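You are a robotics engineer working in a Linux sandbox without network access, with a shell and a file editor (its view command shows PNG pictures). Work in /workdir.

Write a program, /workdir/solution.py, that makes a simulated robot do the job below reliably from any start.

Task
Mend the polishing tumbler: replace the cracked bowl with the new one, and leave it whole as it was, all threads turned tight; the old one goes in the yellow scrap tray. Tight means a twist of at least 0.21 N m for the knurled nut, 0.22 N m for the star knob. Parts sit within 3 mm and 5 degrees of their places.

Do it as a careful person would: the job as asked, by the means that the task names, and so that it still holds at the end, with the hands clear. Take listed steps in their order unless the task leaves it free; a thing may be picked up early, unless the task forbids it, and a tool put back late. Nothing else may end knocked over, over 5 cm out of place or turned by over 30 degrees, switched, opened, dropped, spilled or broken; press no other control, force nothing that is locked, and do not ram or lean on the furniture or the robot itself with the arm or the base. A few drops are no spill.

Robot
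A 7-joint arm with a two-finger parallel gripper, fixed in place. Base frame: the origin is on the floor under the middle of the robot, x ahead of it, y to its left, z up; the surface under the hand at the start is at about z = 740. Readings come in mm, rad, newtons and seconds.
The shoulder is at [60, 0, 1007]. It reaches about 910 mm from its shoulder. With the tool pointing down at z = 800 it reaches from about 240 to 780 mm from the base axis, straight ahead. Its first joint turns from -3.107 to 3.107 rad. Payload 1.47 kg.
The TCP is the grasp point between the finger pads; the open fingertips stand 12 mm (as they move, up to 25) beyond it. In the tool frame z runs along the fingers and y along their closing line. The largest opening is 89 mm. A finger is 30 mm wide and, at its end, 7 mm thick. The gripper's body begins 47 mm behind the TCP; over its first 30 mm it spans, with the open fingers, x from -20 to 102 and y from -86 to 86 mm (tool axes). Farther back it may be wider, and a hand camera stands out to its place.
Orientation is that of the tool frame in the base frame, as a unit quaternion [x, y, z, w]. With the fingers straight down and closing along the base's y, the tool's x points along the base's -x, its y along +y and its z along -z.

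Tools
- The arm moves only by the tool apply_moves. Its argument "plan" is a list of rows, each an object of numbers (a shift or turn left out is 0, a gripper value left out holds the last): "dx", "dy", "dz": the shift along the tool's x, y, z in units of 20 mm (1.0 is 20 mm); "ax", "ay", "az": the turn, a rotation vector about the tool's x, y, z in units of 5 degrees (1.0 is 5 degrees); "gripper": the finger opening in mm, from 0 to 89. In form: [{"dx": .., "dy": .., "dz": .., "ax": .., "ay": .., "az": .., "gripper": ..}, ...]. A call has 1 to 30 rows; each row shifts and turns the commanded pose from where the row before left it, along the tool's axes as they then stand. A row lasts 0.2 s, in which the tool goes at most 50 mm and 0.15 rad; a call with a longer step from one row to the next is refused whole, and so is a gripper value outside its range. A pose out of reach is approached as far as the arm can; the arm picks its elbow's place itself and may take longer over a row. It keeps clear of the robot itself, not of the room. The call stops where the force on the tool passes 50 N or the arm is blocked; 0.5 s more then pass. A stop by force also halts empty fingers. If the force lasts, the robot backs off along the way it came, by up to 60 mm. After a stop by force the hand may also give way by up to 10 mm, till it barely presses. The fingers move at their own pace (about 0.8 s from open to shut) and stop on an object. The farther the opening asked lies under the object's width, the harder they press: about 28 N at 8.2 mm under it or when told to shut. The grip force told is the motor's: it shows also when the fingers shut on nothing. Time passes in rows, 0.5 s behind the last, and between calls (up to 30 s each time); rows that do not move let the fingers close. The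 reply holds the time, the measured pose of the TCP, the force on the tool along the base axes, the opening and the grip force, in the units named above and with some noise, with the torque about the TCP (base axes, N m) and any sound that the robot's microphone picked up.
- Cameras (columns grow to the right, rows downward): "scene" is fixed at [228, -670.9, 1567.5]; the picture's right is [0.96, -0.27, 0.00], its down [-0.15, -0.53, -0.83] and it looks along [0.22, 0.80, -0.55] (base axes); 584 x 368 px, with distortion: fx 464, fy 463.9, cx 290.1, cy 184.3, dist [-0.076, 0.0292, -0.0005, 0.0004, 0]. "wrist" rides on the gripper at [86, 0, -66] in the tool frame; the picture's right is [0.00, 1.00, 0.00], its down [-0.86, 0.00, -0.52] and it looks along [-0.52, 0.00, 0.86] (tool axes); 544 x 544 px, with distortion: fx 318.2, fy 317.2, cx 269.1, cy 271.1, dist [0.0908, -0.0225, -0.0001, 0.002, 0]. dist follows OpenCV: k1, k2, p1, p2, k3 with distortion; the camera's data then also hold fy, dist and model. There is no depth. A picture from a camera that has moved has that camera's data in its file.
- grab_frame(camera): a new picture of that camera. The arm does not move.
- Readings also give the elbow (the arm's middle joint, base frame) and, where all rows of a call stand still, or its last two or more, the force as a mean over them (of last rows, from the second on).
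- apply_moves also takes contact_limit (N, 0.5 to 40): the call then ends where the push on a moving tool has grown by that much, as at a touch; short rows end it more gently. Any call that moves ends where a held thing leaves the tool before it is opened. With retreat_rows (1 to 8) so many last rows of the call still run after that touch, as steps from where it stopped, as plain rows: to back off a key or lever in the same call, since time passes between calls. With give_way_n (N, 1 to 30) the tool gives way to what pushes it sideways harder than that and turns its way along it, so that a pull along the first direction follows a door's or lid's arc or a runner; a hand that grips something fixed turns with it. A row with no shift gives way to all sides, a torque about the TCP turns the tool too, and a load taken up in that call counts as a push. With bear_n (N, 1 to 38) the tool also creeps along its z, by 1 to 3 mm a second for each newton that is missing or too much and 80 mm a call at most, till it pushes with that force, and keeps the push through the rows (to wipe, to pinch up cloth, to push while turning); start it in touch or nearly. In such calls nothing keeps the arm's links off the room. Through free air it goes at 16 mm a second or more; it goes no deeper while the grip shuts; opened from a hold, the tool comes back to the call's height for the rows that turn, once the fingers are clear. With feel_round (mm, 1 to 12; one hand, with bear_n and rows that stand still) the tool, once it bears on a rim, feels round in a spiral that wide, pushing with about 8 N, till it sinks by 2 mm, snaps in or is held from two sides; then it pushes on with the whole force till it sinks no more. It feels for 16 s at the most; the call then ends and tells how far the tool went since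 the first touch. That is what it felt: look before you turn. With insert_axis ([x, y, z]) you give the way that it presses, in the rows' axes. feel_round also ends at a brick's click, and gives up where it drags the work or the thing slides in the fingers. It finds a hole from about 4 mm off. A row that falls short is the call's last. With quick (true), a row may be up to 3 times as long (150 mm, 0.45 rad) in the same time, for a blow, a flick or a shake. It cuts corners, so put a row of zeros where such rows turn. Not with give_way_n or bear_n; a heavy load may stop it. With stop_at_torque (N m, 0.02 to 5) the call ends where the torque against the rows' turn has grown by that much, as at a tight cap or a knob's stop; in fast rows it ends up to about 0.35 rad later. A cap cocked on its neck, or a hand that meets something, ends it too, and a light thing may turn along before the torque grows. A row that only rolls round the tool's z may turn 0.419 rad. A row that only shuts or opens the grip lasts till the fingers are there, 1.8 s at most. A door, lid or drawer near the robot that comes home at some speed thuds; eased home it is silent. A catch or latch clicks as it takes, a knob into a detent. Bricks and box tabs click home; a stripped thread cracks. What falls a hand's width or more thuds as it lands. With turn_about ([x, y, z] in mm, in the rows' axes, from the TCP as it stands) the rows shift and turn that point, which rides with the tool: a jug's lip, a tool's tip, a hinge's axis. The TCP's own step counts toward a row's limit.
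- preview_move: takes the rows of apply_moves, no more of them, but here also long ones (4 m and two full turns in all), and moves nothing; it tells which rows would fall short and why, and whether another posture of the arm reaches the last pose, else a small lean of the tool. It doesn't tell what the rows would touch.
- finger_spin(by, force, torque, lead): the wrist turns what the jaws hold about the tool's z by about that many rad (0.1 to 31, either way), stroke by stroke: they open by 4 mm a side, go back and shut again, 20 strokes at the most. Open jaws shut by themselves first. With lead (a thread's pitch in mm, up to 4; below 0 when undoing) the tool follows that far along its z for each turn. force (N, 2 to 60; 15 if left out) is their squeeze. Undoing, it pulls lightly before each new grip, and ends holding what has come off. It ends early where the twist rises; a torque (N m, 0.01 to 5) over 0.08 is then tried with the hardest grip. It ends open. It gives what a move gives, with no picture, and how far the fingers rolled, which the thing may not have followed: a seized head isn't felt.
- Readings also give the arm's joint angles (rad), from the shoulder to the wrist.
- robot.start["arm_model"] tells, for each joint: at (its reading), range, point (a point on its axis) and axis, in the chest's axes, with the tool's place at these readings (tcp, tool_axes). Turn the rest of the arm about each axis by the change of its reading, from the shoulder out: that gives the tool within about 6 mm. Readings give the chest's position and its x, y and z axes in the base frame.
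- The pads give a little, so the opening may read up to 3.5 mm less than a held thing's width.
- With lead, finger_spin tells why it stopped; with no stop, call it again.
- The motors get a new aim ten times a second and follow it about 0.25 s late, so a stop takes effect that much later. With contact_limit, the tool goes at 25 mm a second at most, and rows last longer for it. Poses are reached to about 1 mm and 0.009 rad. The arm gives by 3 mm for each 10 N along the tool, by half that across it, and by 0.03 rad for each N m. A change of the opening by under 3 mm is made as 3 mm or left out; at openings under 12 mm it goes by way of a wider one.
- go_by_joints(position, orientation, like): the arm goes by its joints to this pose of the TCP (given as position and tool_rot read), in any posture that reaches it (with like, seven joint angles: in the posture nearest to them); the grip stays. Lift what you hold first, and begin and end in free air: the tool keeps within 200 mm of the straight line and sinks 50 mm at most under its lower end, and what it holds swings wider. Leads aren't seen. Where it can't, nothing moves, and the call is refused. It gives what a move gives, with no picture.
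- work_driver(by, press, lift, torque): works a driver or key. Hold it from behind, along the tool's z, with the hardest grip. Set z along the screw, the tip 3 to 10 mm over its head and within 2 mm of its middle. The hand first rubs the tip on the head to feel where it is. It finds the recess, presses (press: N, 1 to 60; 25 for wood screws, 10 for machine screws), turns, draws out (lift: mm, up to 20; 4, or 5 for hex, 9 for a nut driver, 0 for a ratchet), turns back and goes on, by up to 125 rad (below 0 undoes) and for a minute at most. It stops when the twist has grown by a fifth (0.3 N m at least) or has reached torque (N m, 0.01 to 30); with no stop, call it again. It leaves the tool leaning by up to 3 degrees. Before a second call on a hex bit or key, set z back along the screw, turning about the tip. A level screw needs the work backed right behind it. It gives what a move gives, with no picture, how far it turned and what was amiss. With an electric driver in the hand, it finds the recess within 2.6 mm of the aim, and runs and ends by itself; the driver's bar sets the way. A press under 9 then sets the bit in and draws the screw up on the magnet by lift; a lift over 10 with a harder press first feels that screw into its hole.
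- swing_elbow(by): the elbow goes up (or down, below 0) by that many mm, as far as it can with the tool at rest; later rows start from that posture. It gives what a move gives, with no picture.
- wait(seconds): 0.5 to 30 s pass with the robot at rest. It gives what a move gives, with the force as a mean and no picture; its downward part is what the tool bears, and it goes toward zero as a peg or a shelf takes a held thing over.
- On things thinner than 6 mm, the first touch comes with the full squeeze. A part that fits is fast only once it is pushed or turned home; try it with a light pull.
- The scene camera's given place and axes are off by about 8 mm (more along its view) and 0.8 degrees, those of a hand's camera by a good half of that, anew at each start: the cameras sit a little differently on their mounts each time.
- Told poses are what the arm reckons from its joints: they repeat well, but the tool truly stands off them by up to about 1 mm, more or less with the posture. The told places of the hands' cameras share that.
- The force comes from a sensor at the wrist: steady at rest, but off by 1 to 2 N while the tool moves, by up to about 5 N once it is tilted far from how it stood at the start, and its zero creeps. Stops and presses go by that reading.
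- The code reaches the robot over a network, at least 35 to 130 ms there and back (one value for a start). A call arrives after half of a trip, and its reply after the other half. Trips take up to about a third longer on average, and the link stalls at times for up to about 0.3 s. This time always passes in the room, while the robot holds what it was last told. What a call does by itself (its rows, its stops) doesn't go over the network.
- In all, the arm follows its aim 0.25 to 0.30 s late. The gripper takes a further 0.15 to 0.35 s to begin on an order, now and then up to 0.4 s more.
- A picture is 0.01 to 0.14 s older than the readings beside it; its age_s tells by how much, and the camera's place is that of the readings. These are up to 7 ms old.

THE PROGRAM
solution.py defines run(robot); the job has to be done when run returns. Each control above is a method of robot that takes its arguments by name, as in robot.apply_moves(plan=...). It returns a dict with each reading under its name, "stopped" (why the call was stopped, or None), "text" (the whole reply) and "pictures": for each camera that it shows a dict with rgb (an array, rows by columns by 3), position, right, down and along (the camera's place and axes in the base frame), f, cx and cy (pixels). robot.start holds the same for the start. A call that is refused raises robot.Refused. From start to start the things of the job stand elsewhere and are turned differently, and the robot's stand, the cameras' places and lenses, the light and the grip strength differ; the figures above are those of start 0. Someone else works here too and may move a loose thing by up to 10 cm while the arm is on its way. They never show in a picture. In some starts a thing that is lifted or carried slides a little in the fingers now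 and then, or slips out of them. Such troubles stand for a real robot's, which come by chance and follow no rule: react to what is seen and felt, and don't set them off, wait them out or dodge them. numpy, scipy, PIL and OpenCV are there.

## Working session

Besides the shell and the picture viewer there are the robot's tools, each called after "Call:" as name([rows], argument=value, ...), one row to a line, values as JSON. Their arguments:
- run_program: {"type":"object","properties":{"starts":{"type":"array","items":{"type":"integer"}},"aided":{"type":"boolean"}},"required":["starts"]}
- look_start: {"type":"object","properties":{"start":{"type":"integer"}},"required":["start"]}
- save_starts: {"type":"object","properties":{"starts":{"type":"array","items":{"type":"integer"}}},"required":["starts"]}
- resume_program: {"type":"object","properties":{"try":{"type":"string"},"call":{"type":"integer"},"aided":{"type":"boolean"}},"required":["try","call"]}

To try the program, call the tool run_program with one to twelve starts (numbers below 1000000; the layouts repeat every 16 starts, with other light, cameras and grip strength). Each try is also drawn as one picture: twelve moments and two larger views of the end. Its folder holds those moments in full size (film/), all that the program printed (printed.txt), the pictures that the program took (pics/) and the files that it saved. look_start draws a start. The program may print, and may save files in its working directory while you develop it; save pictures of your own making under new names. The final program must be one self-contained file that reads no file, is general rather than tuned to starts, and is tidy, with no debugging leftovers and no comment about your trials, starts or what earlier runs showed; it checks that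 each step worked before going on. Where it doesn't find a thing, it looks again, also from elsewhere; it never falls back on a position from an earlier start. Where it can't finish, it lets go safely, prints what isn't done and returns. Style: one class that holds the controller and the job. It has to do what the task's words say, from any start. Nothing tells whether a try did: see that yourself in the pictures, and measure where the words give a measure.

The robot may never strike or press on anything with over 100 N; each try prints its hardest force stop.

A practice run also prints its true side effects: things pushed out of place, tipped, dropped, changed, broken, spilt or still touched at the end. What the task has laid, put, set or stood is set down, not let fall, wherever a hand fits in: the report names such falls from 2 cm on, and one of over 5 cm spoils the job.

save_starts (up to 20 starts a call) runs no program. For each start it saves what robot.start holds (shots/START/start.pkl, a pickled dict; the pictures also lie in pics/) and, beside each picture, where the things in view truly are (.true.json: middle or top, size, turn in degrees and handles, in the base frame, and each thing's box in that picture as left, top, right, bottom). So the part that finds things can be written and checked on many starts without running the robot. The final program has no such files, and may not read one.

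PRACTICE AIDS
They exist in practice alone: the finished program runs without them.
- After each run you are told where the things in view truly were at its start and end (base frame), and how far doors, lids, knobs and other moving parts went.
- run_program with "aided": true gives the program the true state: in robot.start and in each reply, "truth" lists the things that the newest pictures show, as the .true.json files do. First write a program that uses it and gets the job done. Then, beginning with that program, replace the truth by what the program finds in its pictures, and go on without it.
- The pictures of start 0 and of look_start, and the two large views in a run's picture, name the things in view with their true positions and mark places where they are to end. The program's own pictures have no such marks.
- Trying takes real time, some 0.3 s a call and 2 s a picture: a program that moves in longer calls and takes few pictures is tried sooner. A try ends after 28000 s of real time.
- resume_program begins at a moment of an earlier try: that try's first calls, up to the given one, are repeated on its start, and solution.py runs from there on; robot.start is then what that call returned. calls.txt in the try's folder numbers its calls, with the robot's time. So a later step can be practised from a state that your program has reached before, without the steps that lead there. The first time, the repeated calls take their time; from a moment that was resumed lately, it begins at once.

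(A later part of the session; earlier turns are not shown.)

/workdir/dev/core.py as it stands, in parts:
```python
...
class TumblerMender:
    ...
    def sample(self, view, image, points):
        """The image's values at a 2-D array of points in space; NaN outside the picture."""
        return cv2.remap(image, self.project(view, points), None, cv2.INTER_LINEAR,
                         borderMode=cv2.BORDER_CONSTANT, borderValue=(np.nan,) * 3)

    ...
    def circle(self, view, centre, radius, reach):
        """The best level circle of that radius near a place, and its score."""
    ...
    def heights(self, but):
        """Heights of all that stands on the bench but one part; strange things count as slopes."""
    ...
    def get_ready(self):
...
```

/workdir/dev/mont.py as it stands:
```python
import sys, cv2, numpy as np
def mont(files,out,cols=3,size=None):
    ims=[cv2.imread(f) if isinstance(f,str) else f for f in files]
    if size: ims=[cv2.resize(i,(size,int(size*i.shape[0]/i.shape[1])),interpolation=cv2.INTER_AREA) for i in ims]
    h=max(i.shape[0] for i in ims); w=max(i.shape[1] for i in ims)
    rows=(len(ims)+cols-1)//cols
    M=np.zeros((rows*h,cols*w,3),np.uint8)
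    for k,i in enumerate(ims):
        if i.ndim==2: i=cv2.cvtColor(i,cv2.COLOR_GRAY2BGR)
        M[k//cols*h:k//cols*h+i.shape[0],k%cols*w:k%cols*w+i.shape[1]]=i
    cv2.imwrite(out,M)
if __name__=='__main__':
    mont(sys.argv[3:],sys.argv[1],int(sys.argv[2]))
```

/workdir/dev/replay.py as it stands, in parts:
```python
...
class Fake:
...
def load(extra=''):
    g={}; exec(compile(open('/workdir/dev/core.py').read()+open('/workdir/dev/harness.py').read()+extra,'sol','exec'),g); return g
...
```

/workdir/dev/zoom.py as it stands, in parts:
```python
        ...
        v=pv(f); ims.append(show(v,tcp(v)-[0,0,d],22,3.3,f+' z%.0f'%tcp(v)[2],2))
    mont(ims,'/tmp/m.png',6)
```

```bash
            rows = (self.rows_up(STROKE_RISE - 4.2) + [dict(gripper=self.opening(part))]
                    + self.rows_roll(2 * ROLL_LIMIT) + [dict(gripper=0.0)] + self.rows_roll(-2 * ROLL_LIMIT))
        raise RuntimeError(f'the {part.name} does not come off')

    def take_off(self, part):
        """Takes the topmost part off the stud."""
        self.grip(self.opening(part))
        roll, tilt = ROLL_LIMIT if part.thread else 0.0, 0.0
        offset = self.offsets(part, STUD_TOP - PALM_BACK)[0]
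        if part.bowl:
            roll = np.pi / 2
        if part.key == 'lid':
            tilt = self.choose_berth(part, offset, (0.0, 0.09, 0.17)).tilt
        self.over_stud(roll)
        point = self.tcp_for(np.append(self.axis, part.seat), offset, roll)
        self.move(self.rows_to([*point[:2], CRUISE - 12], roll, tilt))
        self.idle_force = self.reading['ft_force'][2]
        if self.feel(point[2], 4.0) and self.point[2] > point[2] + 1.5:
            raise LookupError(f'the hand was stopped on its way to the {part.name}')
        self.close_on(part, offset)
        if part.thread:
            self.unscrew(part)
        if self.feel(STUD_TOP - offset[2] + 8, 8.0):
            raise RuntimeError(f'the {part.name} is stuck on the stud')
        part.on_stud, part.booked = False, None

    def search(self, part):
        """Looks for a loose part, first from over its last place, then over the whole bench."""
        self.grip(89)
        self.travel(self.within_reach([*part.at[:2], CRUISE + 40], 0.0, 0.2), 0.0, 0.2)
        foot = self.spot_best([self.look()], part, part.at, 150)
        if foot is None:
            middle = np.degrees(self.bearing(self.axis))
            foot = self.spot_best(self.overview((middle + 22, middle, middle - 22)), part, part.at, 600)
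        if foot is None:
            raise RuntimeError(f'the {part.name} cannot be found')
        part.at = foot

    def pick_up(self, part):
        """Takes a loose part from the bench or the rest."""
        tilts = np.radians((0, 10, 20, 28, 35, 42)) if part.rim[0] > 40 else np.radians((0, 10, 20))
        for _ in range(5):
            grasp = self.choose(part, part.at, self.offsets(part), tilts)
            if not grasp:
                raise RuntimeError(f'the {part.name} is out of reach')
            self.grip(self.opening(part))
            self.travel(grasp.point + UP * (80 if part.rim[0] > 40 else 45), grasp.roll, grasp.tilt)
            found = self.spot(self.look(), part, part.at, 30)
            if not found:
                self.search(part)
                continue
            moved, part.at = np.linalg.norm(found.foot - part.at), found.foot
            if moved < 6:
                break
        else:
            raise RuntimeError(f'the {part.name} cannot be made out')
        point = self.tcp_for(part.at, grasp.offset, grasp.roll)
        self.move(self.rows_to(point + 34 * UP, grasp.roll, grasp.tilt))
        stopped = self.send(self.rows_to(point, grasp.roll, grasp.tilt), contact_limit=4.0)
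        if stopped and self.point[2] > point[2] + 2:
            raise LookupError(f'the hand was stopped on its way to the {part.name}')
        self.close_on(part, grasp.offset)
        self.move(self.rows_up(15))

    def weigh_up(self, part, view):
        """Measures how the part lies in the fingers."""
        point, axes = self.hand_to_bench()
        foot = point + axes @ part.offset
        if part.rim[0] > 40:
            bore, score = self.circle(view, foot + part.bore[1] * UP, part.bore[0], 10)
            found = bore - part.bore[1] * UP if score > 0.4 else None
        else:
            found = self.spot_best([view], part, foot, 10)
        if found is not None:
            part.offset = axes.T @ (found - point)
        return found is not None

    def set_down(self, part, berth):
        """Lowers the held part till it stands, and lets go."""
        clear = 75 if part.rim[0] > 40 else 50
        self.travel(berth.point + clear * UP, berth.roll, berth.tilt)
        self.weigh_up(part, self.look())
        point = self.tcp_for(berth.foot, part.offset, berth.roll)
        self.move(self.rows_to(point + (clear - 10) * UP, berth.roll, berth.tilt))
        rows = self.rows_to(point + 12 * UP, berth.roll, berth.tilt)
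        early = self.send(rows, contact_limit=4.0)
        self.check_hold()
        if early or not self.feel(point[2] - 10):
            self.move(self.rows_up(30))
            return False
        part.at = berth.foot
        self.let_go(part)
        self.move(self.rows_to(self.point + 45 * UP, berth.roll, berth.tilt))
        return True

    def lay_aside(self, part):
        for _ in range(3):
            berth = self.choose_berth(part, part.offset, [self.stance()[1]])
            if self.set_down(part, berth):
                return
            self.bare &= ~self.disc(berth.foot, part.rim[0])
        raise RuntimeError(f'the {part.name} could not be laid aside')

    def scrap(self, part):
        for _ in range(3):
            berth = self.choose(part, np.append(self.tray.centre, TRAY_FLOOR), [part.offset], [self.stance()[1]])
            if berth and self.set_down(part, berth):
                return
        raise RuntimeError(f'the {part.name} could not be put in the tray')

    def put_on(self, part):
        """Threads the held part on the stud and lowers it to its seat, or to its thread."""
        tilt = self.stance()[1]
        roll = -ROLL_LIMIT if part.thread else 0.0
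        if part.bowl:
            roll = np.sign(part.offset[1]) * (np.pi / 2 if tilt < 0.2 else 0.9)
        rest = max(part.seat + part.thread, STUD_TOP - PALM_BACK + part.offset[2])
        for attempt in range(5):
            above = np.append(self.axis, STUD_TOP + (12 if part.rim[0] > 40 else 25))
            self.travel(self.tcp_for(above, part.offset, roll), roll, tilt)
            view = self.look()
            if part.rim[0] < 40:
                if not self.find_tumbler(view):
                    continue
                self.follow_stud(view)
            self.weigh_up(part, view)
            point = self.tcp_for(np.append(self.axis, STUD_TOP + 8), part.offset, roll)
            self.move(self.rows_to(point, roll, tilt))
            low = rest - part.offset[2]
            if self.feel(point[2] - 14.5, 5.0):
                self.send([{}] * 2, bear_n=6.0, feel_round=4.0)
                self.check_hold()
                self.take_aim()
            if self.point[2] < point[2] - 12:
                self.feel(low - (0.5 if rest > part.seat + part.thread else 4))
                if self.point[2] < low + 3:
                    break
            self.feel(point[2], 12.0)
        else:
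            raise RuntimeError(f'the {part.name} does not go on the stud')
        part.on_stud = True
        self.let_go(part)
        if part.thread:
            self.screw_tight(part)
        self.move(self.rows_up(max(CRUISE - self.point[2], 0)))
        self.anchor(self.point, self.stance()[0], tilt)

    def screw_tight(self, part):
        height = part.seat + part.thread + part.hold
        self.move(self.rows_to([*self.axis, height], -ROLL_LIMIT, 0.0))
        rows = [dict(gripper=0.0)] + self.rows_up(-1.2)
        for stroke in range(1, 16):
            self.move(rows)
            if self.send(self.rows_roll(2 * ROLL_LIMIT), stop_at_torque=0.08):
                break
            height = max(height - STROKE_RISE, part.seat + part.hold)
            rows = ([dict(gripper=self.opening(part))] + self.rows_roll(-2 * ROLL_LIMIT)
                    + self.rows_up(height - self.point[2]) + [dict(gripper=0.0)] + self.rows_up(-STROKE_RISE))
        else:
            raise RuntimeError(f'the {part.name} does not tighten')
        for _ in range(3):
            self.reading = self.robot.finger_spin(by=3.0, force=25.0, torque=TIGHT, lead=PITCH)
            self.take_aim()
            if 'torque' in (self.reading['stopped'] or ''):
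                return
        raise RuntimeError(f'the {part.name} does not tighten')

    # ----------------------------------------------------------------------- job

    def transfer(self, part, deliver):
        """Fetches a part and delivers it, anew if it is missed or lost on the way."""
        for _ in range(6):
            try:
                if part.on_stud:
                    self.take_off(part)
                else:
                    self.pick_up(part)
                deliver(part)
                return
            except LookupError as trouble:
                print(f'{trouble}; looking for it again')
        raise RuntimeError(f'the {part.name} could not be moved')

    def get_ready(self):
        for _ in range(3):
            try:
                self.survey()
                break
            except LookupError as trouble:
                print(f'{trouble}; looking again')
        else:
            raise RuntimeError('the tumbler could not be located')
        lid = self.parts['lid']
        lid.booked = self.choose_berth(lid, self.offsets(lid)[0], (0.0, 0.09, 0.17)).foot

    def give_up(self):
        """Sets down what is held, where that can be done, and clears the hand."""
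        try:
            if self.held:
                part, self.held = self.held, None
                self.feel(BENCH + 20)
                self.let_go(part)
            self.feel(CRUISE + 50, 8.0)
        except (LookupError, RuntimeError, self.robot.Refused) as trouble:
            print(f'The hand is not clear: {trouble}')

    def mend(self):
        stack = [self.parts[key] for key in STACK]
        steps = ([(f'take off the {part.name}', part, self.lay_aside) for part in stack]
                 + [('scrap the cracked bowl', self.parts['old'], self.scrap)]
                 + [(f'fit the {part.name}', part, self.put_on) for part in [self.parts['new']] + stack[::-1]])
        try:
            self.get_ready()
            while steps:
                self.transfer(*steps[0][1:])
                steps.pop(0)
            self.move(self.rows_to(self.point + 60 * UP, *self.stance()))
            print('The tumbler is mended.')
        except (LookupError, RuntimeError, self.robot.Refused) as trouble:
            print(f'Stopped: {trouble}. Not done: ' + ', '.join(step[0] for step in steps) + '.')
            self.give_up()


def run(robot):
    TumblerMender(robot).mend()
E
cat > harness.py <<'E'


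# ======================= development harness =======================
import pickle, traceback, time
class Spy:
    def __init__(s, robot, log):
        s._r, s._log, s.start, s.Refused, s.calls, s.truth = robot, log, robot.start, robot.Refused, [], {}
        s._see(robot.start)
    def _see(s, r):
        for t in r.get('truth') or []: s.truth[t['name']] = t
    def __getattr__(s, name):
        def call(**kw):
            try: r = getattr(s._r, name)(**kw)
            except s.Refused as e:
                s._log(f'REFUSED {name} {e}'); s.calls.append((name, kw, str(e))); raise
            slim = dict(r)
            if r.get('pictures'): slim['pictures'] = {c: {k: v for k, v in p.items() if k != 'rgb'} for c, p in r['pictures'].items()}
            s.calls.append((name, kw, slim)); s._see(r)
            if name == 'grab_frame': s._log(f'  #{len(s.calls)} pic')
            else:
                skip = ('time_s','position','tool_rot','ft_','finger_gap','grip_force','joint angles','elbow','chest','joints allow','mean force','stops so far','stopped')
                extra = ' | '.join(x for x in r['text'].split('\n') if not x.startswith(skip))
                opt = {k: v for k, v in kw.items() if k not in ('plan', 'position', 'orientation', 'like')}
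                s._log(f"  #{len(s.calls)} {name[:5]}{len(kw.get('plan', ''))} {opt or ''} t{r['time_s']} p{r['position']} F{r['ft_force']} Tz{r['ft_torque'][2]} g{r['finger_gap']} j7 {r['joint angles'][6]} {(r['stopped'] or '')[:60]} {extra[:200]}")
            return r
        return call
def fmt(x):
    if isinstance(x, np.ndarray): return str(np.round(x, 2).tolist()) if x.size < 10 else 'arr'
    if isinstance(x, SimpleNamespace):
        return x.key if hasattr(x, 'key') else 'view' if hasattr(x, 'lens') else '{' + ' '.join(f'{k}={fmt(v)}' for k, v in vars(x).items()) + '}'
    if isinstance(x, (list, tuple)): return '(' + ','.join(map(fmt, x[:4])) + ')'
    if isinstance(x, (float, np.floating)): return f'{x:.2f}'
    return getattr(x, '__name__', None) or str(x)
def traced(robot, lines):
    spy = Spy(robot, lines.append)
    m = TumblerMender(spy)
    def wrap(name):
        f = getattr(m, name)
        def g(*a, **k):
            if name in ('transfer',): lines.append(f'== {name} {fmt(a)}')
            try: r = f(*a, **k)
            except Exception as e:
                if name in ('take_off', 'pick_up', 'put_on', 'lay_aside', 'scrap', 'survey'): lines.append(f'!! {name}: {e!r}')
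                raise
            note = ''
            if name == 'weigh_up': note = 'offset ' + fmt(a[0].offset)
            if name in ('follow_stud', 'calibrate'): note = f'axis {fmt(m.axis)}' + (f' mount {fmt(m.mount*[1,1,1,100,100,100])} datum {m.datum:.2f}' if name == 'calibrate' else '')
            if name == 'feel': note = 'err ' + fmt(m.pose()[0] - m.point)
            if name not in ('take_off', 'pick_up', 'put_on', 'lay_aside', 'scrap', 'survey', 'transfer'):
                lines.append(f' {name} {fmt(a[1:] if name in ("spot", "circle", "find_box") and False else a)[:70]} -> {fmt(r)} {note}')
            return r
        g.__name__ = name
        setattr(m, name, g)
    for name in ('transfer', 'take_off', 'pick_up', 'put_on', 'lay_aside', 'scrap', 'survey', 'spot', 'weigh_up', 'follow_stud', 'calibrate', 'choose', 'find_box', 'feel') + EXTRA_TRACE:
        if hasattr(m, name): wrap(name)
    return spy, m
EXTRA_TRACE = ()
def job(m): m.mend()
def run(robot):
    lines = []
    spy, m = traced(robot, lines)
    try: job(m)
    except Exception:
        lines.append(traceback.format_exc()); print(traceback.format_exc()[-500:])
    open('trace.txt', 'w').write('\n'.join(lines))
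    start = {k: v for k, v in robot.start.items() if k != 'pictures'}
    pickle.dump(dict(start=start, calls=spy.calls), open('calls.pkl', 'wb'))
    print('t', m.reading['time_s'], 'calls', len(spy.calls))
E
cat > build.sh <<'E'
#!/bin/sh
# build.sh [extra.py]: development build of solution.py
cd /workdir/dev; cat core.py harness.py $1 > ../solution.py; python3 -m py_compile ../solution.py
E
chmod +x build.sh
cat > replay.py <<'E'
import pickle, cv2, sys, glob, numpy as np
class End(BaseException): pass
class Fake:
    class Refused(Exception): pass
    def __init__(s,run,upto=None):
        s.dir=glob.glob(f'/workdir/runs/{run}')[0]; d=pickle.load(open(s.dir+'/calls.pkl','rb')); s.start=d['start']; s.calls=d['calls']; s.n=0; s.upto=upto
        s.pics=sorted(f for f in glob.glob(s.dir+'/pics/*_wrist.png') if not f.endswith('/000_wrist.png')); s.pics.sort(key=lambda f:int(f.split('/')[-1].split('_')[0]))
        idx=[i for i,c in enumerate(s.calls) if c[0]=='grab_frame' and c[1]['camera']=='wrist']; s.file=dict(zip(idx,s.pics[-len(idx):]))
    def reply(s,i):
        r=s.calls[i][2]
        if isinstance(r,str): raise s.Refused(r)
        if i in s.file: r=dict(r); r['pictures']={'wrist':dict(r['pictures']['wrist'],rgb=cv2.imread(s.file[i])[...,::-1])}
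        return r
    def __getattr__(s,name):
        def call(**kw):
            if s.n>=len(s.calls) or s.calls[s.n][0]!=name or (s.upto and s.n>=s.upto): raise End(f'at {s.n}: {name}')
            s.n+=1; return s.reply(s.n-1)
        return call
def load(extra=''):
    g={}; exec(compile(open('/workdir/dev/core.py').read()+open('/workdir/dev/harness.py').read()+extra,'sol','exec'),g); return g
def replay(run,upto=None):
    g=load(); lines=[]; f=Fake(run,upto); spy,m=g['traced'](f,lines)
    try: m.mend()
    except End as e: lines.append(str(e))
    return m,f,lines,g
def view(m,f,n):
    """the view of call number n (1-based)"""
    class R:
        def grab_frame(s,camera): return f.reply(n-1)
    old=m.robot; m.robot=R(); v=m.look(); m.robot=old; return v
E
cat > x_survey.py <<'E'
def job(m):
    m.get_ready()
    print(fmt(m.axis), fmt(m.parts['new'].at), fmt(m.tray.centre), m.rest and fmt(m.rest.centre), 'lid', fmt(m.parts['lid'].booked))
    for k in range(3):
        m.anchor(m.point+[2,-2,0],1.0,0.0); print('anchor',m.reading['time_s'],fmt(m.pose()[0]-m.point))
E
./build.sh x_survey.py; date
```

```text
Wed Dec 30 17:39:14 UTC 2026
```

Call:
run_program(starts=[12,13,14,15,5,8], aided=true)

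```text
start 12: the program ran to its end; ended at 41 s after 27 calls; force stops 0; side effects: none; picture: runs/012_start12/film.png
truly, at the start (base frame, mm): tumbler base middle [332.0, 422.0, 843.0], turned -78.0 degrees; new bowl middle [399.0, 629.0, 775.0], turned -81.0 degrees; tumbler lid middle [332.0, 422.0, 907.0], turned -78.0 degrees; red fibre washer middle [332.0, 422.0, 928.0], turned -78.0 degrees; star knob middle [332.0, 422.0, 941.0], turned -78.0 degrees; cracked bowl middle [332.0, 422.0, 860.0], turned -78.0 degrees; yellow scrap tray top [448.0, 195.0, 744.0], turned 90.0 degrees; ribbed washer rest middle [288.0, 210.0, 746.0], turned -90.0 degrees; yellow scrap tray middle [448.0, 195.0, 752.0], turned -90.0 degrees
truly, at the end (base frame, mm): tumbler base middle [332.0, 422.0, 843.0], turned -78.0 degrees; new bowl middle [399.0, 629.0, 775.0], turned -81.0 degrees; tumbler lid middle [332.0, 422.0, 907.0], turned -78.0 degrees; red fibre washer middle [332.0, 422.0, 928.0], turned -78.0 degrees; star knob middle [332.0, 422.0, 941.0], turned -78.0 degrees; cracked bowl middle [332.0, 422.0, 860.0], turned -78.0 degrees; ribbed washer rest middle [288.0, 210.0, 746.0], turned -90.0 degrees; yellow scrap tray middle [448.0, 195.0, 752.0], turned -90.0 degrees; tumbler leaflet middle [720.0, 407.0, 873.0], turned -101.0 degrees
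[332.25, 421.58] [398.05, 623.77, 740.0] [450.0, 193.5] [292.5, 208.5] lid [522.0, 456.0, 740.0]
anchor 39.0 [-0.05, -0.18, -0.25]
anchor 39.9 [-0.35, 0.22, -0.25]
anchor 40.8 [0.45, -0.28, -0.35]
t 40.8 calls 27

start 13: the program ran to its end; ended at 41 s after 27 calls; force stops 0; side effects: none; picture: runs/012_start13/film.png
truly, at the start (base frame, mm): tumbler base middle [329.0, 477.0, 843.0], turned -82.0 degrees; new bowl middle [454.0, 664.0, 775.0], turned -84.0 degrees; tumbler lid middle [329.0, 477.0, 907.0], turned -82.0 degrees; red fibre washer middle [329.0, 477.0, 928.0], turned -82.0 degrees; star knob middle [329.0, 477.0, 941.0], turned -82.0 degrees; cracked bowl middle [329.0, 477.0, 860.0], turned -82.0 degrees; yellow scrap tray top [428.0, 262.0, 744.0], turned 90.0 degrees; ribbed washer rest middle [288.0, 260.0, 746.0], turned -90.0 degrees; yellow scrap tray middle [428.0, 262.0, 752.0], turned -90.0 degrees
truly, at the end (base frame, mm): tumbler base middle [329.0, 477.0, 843.0], turned -82.0 degrees; new bowl middle [454.0, 664.0, 775.0], turned -84.0 degrees; tumbler lid middle [329.0, 477.0, 907.0], turned -82.0 degrees; red fibre washer middle [329.0, 477.0, 928.0], turned -82.0 degrees; star knob middle [329.0, 477.0, 941.0], turned -82.0 degrees; cracked bowl middle [329.0, 477.0, 860.0], turned -82.0 degrees; yellow scrap tray top [428.0, 262.0, 744.0], turned 90.0 degrees; ribbed washer rest middle [288.0, 260.0, 746.0], turned -90.0 degrees; yellow scrap tray middle [428.0, 262.0, 752.0], turned -90.0 degrees; tumbler leaflet middle [736.0, 449.0, 873.0], turned -76.0 degrees
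[328.88, 476.91] [453.32, 664.09, 740.0] [429.0, 261.0] [288.0, 261.0] lid [510.0, 462.0, 740.0]
anchor 38.8 [-0.58, -1.01, 0.35]
anchor 39.7 [-0.08, -0.01, 0.35]
anchor 40.5 [0.02, -0.31, 0.55]
t 40.5 calls 27

start 14: the program ran to its end; ended at 39 s after 27 calls; force stops 0; side effects: none; picture: runs/012_start14/film.png
truly, at the start (base frame, mm): tumbler base middle [431.0, 421.0, 843.0], turned -97.0 degrees; new bowl middle [494.0, 645.0, 775.0], turned -87.0 degrees; tumbler lid middle [431.0, 421.0, 907.0], turned -97.0 degrees; red fibre washer middle [431.0, 421.0, 928.0], turned -97.0 degrees; star knob middle [431.0, 421.0, 941.0], turned -97.0 degrees; cracked bowl middle [431.0, 421.0, 860.0], turned -97.0 degrees; yellow scrap tray top [490.0, 209.0, 744.0], turned 89.0 degrees; ribbed washer rest middle [338.0, 210.0, 746.0], turned -90.0 degrees; yellow scrap tray middle [490.0, 209.0, 752.0], turned -91.0 degrees
truly, at the end (base frame, mm): tumbler base middle [431.0, 421.0, 843.0], turned -97.0 degrees; new bowl middle [494.0, 645.0, 775.0], turned -87.0 degrees; tumbler lid middle [431.0, 421.0, 907.0], turned -97.0 degrees; red fibre washer middle [431.0, 421.0, 928.0], turned -97.0 degrees; star knob middle [431.0, 421.0, 941.0], turned -97.0 degrees; cracked bowl middle [431.0, 421.0, 860.0], turned -97.0 degrees; yellow scrap tray top [490.0, 209.0, 744.0], turned 89.0 degrees; yellow scrap tray middle [490.0, 209.0, 752.0], turned -91.0 degrees; ribbed washer rest middle [338.0, 210.0, 746.0], turned -90.0 degrees; tumbler leaflet middle [776.0, 413.0, 873.0], turned -85.0 degrees
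[430.29, 420.78] [492.77, 644.73, 740.0] [489.0, 207.0] [340.5, 208.5] lid [330.0, 570.0, 740.0]
anchor 37.1 [0.01, -0.18, -0.25]
anchor 37.9 [-0.09, -0.18, -0.45]
anchor 38.7 [0.11, 0.12, -0.35]
t 38.7 calls 27

start 15: the program ran to its end; ended at 35 s after 27 calls; force stops 0; side effects: none; picture: runs/012_start15/film.png
truly, at the start (base frame, mm): tumbler base middle [424.0, 310.0, 843.0], turned -64.0 degrees; new bowl middle [401.0, 549.0, 775.0], turned -94.0 degrees; tumbler lid middle [424.0, 310.0, 907.0], turned -64.0 degrees; red fibre washer middle [424.0, 310.0, 928.0], turned -64.0 degrees; star knob middle [424.0, 310.0, 941.0], turned -64.0 degrees; cracked bowl middle [424.0, 310.0, 860.0], turned -64.0 degrees
truly, at the end (base frame, mm): tumbler base middle [424.0, 310.0, 843.0], turned -64.0 degrees; new bowl middle [401.0, 549.0, 775.0], turned -94.0 degrees; tumbler lid middle [424.0, 310.0, 907.0], turned -64.0 degrees; red fibre washer middle [424.0, 310.0, 928.0], turned -64.0 degrees; star knob middle [424.0, 310.0, 941.0], turned -64.0 degrees; cracked bowl middle [424.0, 310.0, 860.0], turned -64.0 degrees; ribbed washer rest middle [388.0, 110.0, 746.0], turned -90.0 degrees; yellow scrap tray middle [548.0, 95.0, 752.0], turned -90.0 degrees; tumbler leaflet middle [817.0, 260.0, 873.0], turned -104.0 degrees
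[424.66, 309.71] [405.48, 550.81, 740.0] [549.0, 96.0] [391.5, 112.5] lid [600.0, 312.0, 740.0]
anchor 33.7 [0.04, -0.31, -0.15]
anchor 34.6 [-0.06, -0.01, -0.25]
anchor 35.4 [0.04, -0.21, -0.25]
t 35.4 calls 27

start 5: the program ran to its end; ended at 57 s after 34 calls; force stops 0; side effects: none; picture: runs/012_start5/film.png
truly, at the start (base frame, mm): tumbler base middle [467.0, 520.0, 843.0], turned -106.0 degrees; new bowl middle [451.0, 723.0, 775.0], turned -78.0 degrees; tumbler lid middle [467.0, 520.0, 907.0], turned -106.0 degrees; red fibre washer middle [467.0, 520.0, 928.0], turned -106.0 degrees; star knob middle [467.0, 520.0, 941.0], turned -106.0 degrees; cracked bowl middle [467.0, 520.0, 860.0], turned -106.0 degrees; yellow scrap tray top [552.0, 305.0, 744.0], turned 88.0 degrees
truly, at the end (base frame, mm): tumbler base middle [467.0, 520.0, 843.0], turned -106.0 degrees; new bowl middle [451.0, 723.0, 775.0], turned -78.0 degrees; tumbler lid middle [467.0, 520.0, 907.0], turned -106.0 degrees; red fibre washer middle [467.0, 520.0, 928.0], turned -106.0 degrees; star knob middle [467.0, 520.0, 941.0], turned -106.0 degrees; cracked bowl middle [467.0, 520.0, 860.0], turned -106.0 degrees; ribbed washer rest middle [388.0, 310.0, 746.0], turned -90.0 degrees; yellow scrap tray middle [552.0, 305.0, 752.0], turned -92.0 degrees; tumbler leaflet middle [827.0, 603.0, 873.0], turned -106.0 degrees
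ion.py", line 963, in run
    try: job(m)
         ~~~^^^
  File "solution.py", line 971, in job
    m.get_ready()
    ~~~~~~~~~~~^^
  File "solution.py", line 870, in get_ready
    lid.booked = self.choose_berth(lid, self.offsets(lid)[0], (0.0, 0.09, 0.17)).foot
                 ~~~~~~~~~~~~~~~~~^^^^^^^^^^^^^^^^^^^^^^^^^^^^^^^^^^^^^^^^^^^^^^
  File "solution.py", line 529, in choose_berth
    raise RuntimeError(f'there is no room for the {part.name}')
RuntimeError: there is no room for the lid

t 56.6 calls 34

start 8: the program ran to its end; ended at 36 s after 27 calls; force stops 0; side effects: none; picture: runs/012_start8/film.png
truly, at the start (base frame, mm): tumbler base middle [422.0, 303.0, 843.0], turned -108.0 degrees; new bowl middle [510.0, 531.0, 775.0], turned -91.0 degrees; tumbler lid middle [422.0, 303.0, 907.0], turned -108.0 degrees; red fibre washer middle [422.0, 303.0, 928.0], turned -108.0 degrees; star knob middle [422.0, 303.0, 941.0], turned -108.0 degrees; cracked bowl middle [422.0, 303.0, 860.0], turned -108.0 degrees; yellow scrap tray top [548.0, 95.0, 744.0], turned 90.0 degrees; ribbed washer rest middle [388.0, 110.0, 746.0], turned -90.0 degrees; yellow scrap tray middle [548.0, 95.0, 752.0], turned -90.0 degrees
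truly, at the end (base frame, mm): tumbler base middle [422.0, 303.0, 843.0], turned -108.0 degrees; new bowl middle [510.0, 531.0, 775.0], turned -91.0 degrees; tumbler lid middle [422.0, 303.0, 907.0], turned -108.0 degrees; red fibre washer middle [422.0, 303.0, 928.0], turned -108.0 degrees; star knob middle [422.0, 303.0, 941.0], turned -108.0 degrees; cracked bowl middle [422.0, 303.0, 860.0], turned -108.0 degrees; ribbed washer rest middle [388.0, 110.0, 746.0], turned -90.0 degrees; yellow scrap tray middle [548.0, 95.0, 752.0], turned -90.0 degrees; tumbler leaflet middle [822.0, 290.0, 873.0], turned -72.0 degrees
[423.31, 302.63] [507.84, 529.71, 740.0] [550.5, 94.5] [391.5, 112.5] lid [600.0, 300.0, 740.0]
anchor 34.6 [0.39, 0.17, 0.05]
anchor 35.4 [0.09, 0.17, -0.15]
anchor 36.2 [-0.21, -0.83, -0.15]
t 36.2 calls 27
```

```bash
cd /workdir/dev; cat > showmap.py <<'E'
from replay import *; from mont import mont
ims=[]
for run in sys.argv[1:]:
    g=load(); lines=[]; f=Fake(run); spy,m=g['traced'](f,lines); keep={}
    mb=m.map_bench
    def hook(views): keep['v']=views; mb(views)
    m.map_bench=hook
    try: m.get_ready()
    except (End,RuntimeError) as e: print(run,e)
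    o=np.nanmedian([m.sample(v,v.rgb,np.dstack([m.cells,np.full(m.cells.shape[:2],740.)])) for v in keep['v'][:3]],0)
    im=np.nan_to_num(o)[...,::-1].copy(); top=m.heights(m.parts['lid'])
    im[top>740]=im[top>740]*0.6+[0,0,90]; im[m.outside]=im[m.outside]*0.6+[70,0,0]
    im=cv2.resize(im.clip(0,255).astype(np.uint8),None,fx=2,fy=2,interpolation=cv2.INTER_NEAREST)
    px=lambda p:(int(2*(p[1]/3+330)),int(2*((p[0]-60)/3+330)))
    b=m.parts['lid'].booked
    if b is not None: cv2.circle(im,px(b),52,(0,255,0),1)
    cv2.circle(im,px((60,0)),int(715/1.5),(0,255,255),1)
    im=im[720:1220,600:1200].copy(); cv2.putText(im,run,(5,20),0,0.6,(255,255,255),1); ims.append(im)
mont(ims,'/tmp/m.png',3)
E
python3 -W ignore showmap.py 012_start5 012_start8 012_start12 012_start13 012_start14 012_start15; cut -c1-220 ../runs/012_start5/trace.txt | head -50; python3 mont.py /tmp/m2.png 3 $(ls ../runs/012_start5/pics/*wrist.png | sed -n 2,4p)
```

```text
012_start5 there is no room for the lid
  #1 apply2 {'contact_limit': 15} t2.3 p[99.9, 375.0, 1139.7] F[0.0, 0.1, -0.3] Tz-0.01 g88.8 j7 -1.681  
  #2 go_by0  t5.0 p[320.4, 415.4, 1230.1] F[0.3, 0.3, -0.4] Tz0.01 g88.8 j7 -0.002  
  #3 apply1  t5.9 p[319.5, 415.6, 1229.8] F[0.4, -0.1, -0.2] Tz0.01 g88.8 j7 0.002  
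  #4 apply1  t6.7 p[319.6, 415.7, 1229.8] F[0.4, -0.2, -0.2] Tz0.01 g88.8 j7 0.0  
  #5 pic
  #6 apply5  t8.5 p[461.2, 281.0, 1230.2] F[0.2, 0.2, 0.0] Tz-0.01 g88.8 j7 0.017  
  #7 pic
  #8 apply5  t10.3 p[539.2, 101.6, 1229.9] F[0.7, 0.1, -0.5] Tz0.0 g88.8 j7 0.031  
  #9 pic
 find_box ((view,view,view),{'size': (200, 200), 'z': 762.0, 'tint': (0.17, -0.9 -> {centre=[564.07, 301.01] size=(200,200) along=[1.0, -0.029999999329447746]} 
 spot (view,lid,[564.07, 301.01, 889.0],500) -> {foot=[478.64, 521.08, 889.0] score=0.97} 
 spot (view,lid,[564.07, 301.01, 889.0],500) -> {foot=[475.34, 517.12, 889.0] score=0.97} 
 spot (view,lid,[564.07, 301.01, 889.0],500) -> {foot=[723.14, 233.48, 889.0] score=0.30} 
 spot (view,new,[564.07, 301.01, 740.0],700) -> None 
 spot (view,new,[564.07, 301.01, 740.0],700) -> None 
 spot (view,new,[564.07, 301.01, 740.0],700) -> None 
  #10 apply1  t13.8 p[539.0, 102.0, 1229.7] F[0.2, -0.1, -0.2] Tz0.0 g88.8 j7 0.031  
  #11 apply6  t15.9 p[533.0, -127.5, 1229.8] F[0.1, 0.1, -0.2] Tz0.0 g88.8 j7 0.056  
  #12 pic
  #13 apply7  t18.1 p[405.9, -347.0, 1229.8] F[0.4, -0.2, -0.3] Tz0.0 g88.8 j7 0.087  
  #14 pic
 find_box ((view,view,view,view),{'size': (200, 200), 'z': 762.0, 'tint': (0.17, -> {centre=[556.71, 287.3] size=(200,200) along=[0.029999999329447746, 1.0]} 
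 spot (view,lid,[556.71, 287.3, 889.0],500) -> {foot=[478.65, 521.09, 889.0] score=0.96} 
 spot (view,lid,[556.71, 287.3, 889.0],500) -> {foot=[475.32, 517.14, 889.0] score=0.97} 
 spot (view,lid,[556.71, 287.3, 889.0],500) -> None 
 spot (view,lid,[556.71, 287.3, 889.0],500) -> {foot=[814.98, -58.44, 889.0] score=0.23} 
 spot (view,lid,[556.71, 287.3, 889.0],500) -> None 
 spot (view,new,[556.71, 287.3, 740.0],700) -> None 
 spot (view,new,[556.71, 287.3, 740.0],700) -> None 
 spot (view,new,[556.71, 287.3, 740.0],700) -> None 
 spot (view,new,[556.71, 287.3, 740.0],700) -> None 
 spot (view,new,[556.71, 287.3, 740.0],700) -> None 
  #15 apply1  t23.0 p[405.9, -346.6, 1230.0] F[0.1, 0.0, 0.0] Tz0.0 g88.8 j7 0.089  
  #16 apply18  t28.1 p[406.1, 346.3, 1230.5] F[0.0, -0.1, -0.1] Tz0.01 g88.8 j7 -0.003  
  #17 pic
  #18 apply8  t30.5 p[144.5, 482.1, 1230.5] F[-0.1, -0.1, -0.4] Tz0.0 g88.8 j7 -0.038  
  #19 pic
 find_box ((view,view,view,view),{'size': (200, 200), 'z': 762.0, 'tint': (0.17, -> {centre=[556.71, 287.3] size=(200,200) along=[0.029999999329447746, 1.0]} 
 spot (view,lid,[556.71, 287.3, 889.0],500) -> {foot=[478.65, 521.09, 889.0] score=0.96} 
 spot (view,lid,[556.71, 287.3, 889.0],500) -> {foot=[475.32, 517.14, 889.0] score=0.97} 
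 spot (view,lid,[556.71, 287.3, 889.0],500) -> None 
 spot (view,lid,[556.71, 287.3, 889.0],500) -> None 
 spot (view,lid,[556.71, 287.3, 889.0],500) -> None 
 spot (view,lid,[556.71, 287.3, 889.0],500) -> {foot=[476.78, 520.17, 889.0] score=0.83} 
 spot (view,lid,[556.71, 287.3, 889.0],500) -> {foot=[476.85, 522.93, 889.0] score=0.51} 
 spot (view,new,[556.71, 287.3, 740.0],700) -> {foot=[459.81, 698.29, 740.0] score=0.21} 
 spot (view,new,[556.71, 287.3, 740.0],700) -> {foot=[462.25, 723.46, 740.0] score=0.20} 
 spot (view,new,[556.71, 287.3, 740.0],700) -> None 
 spot (view,new,[556.71, 287.3, 740.0],700) -> None 
 spot (view,new,[556.71, 287.3, 740.0],700) -> None 
```

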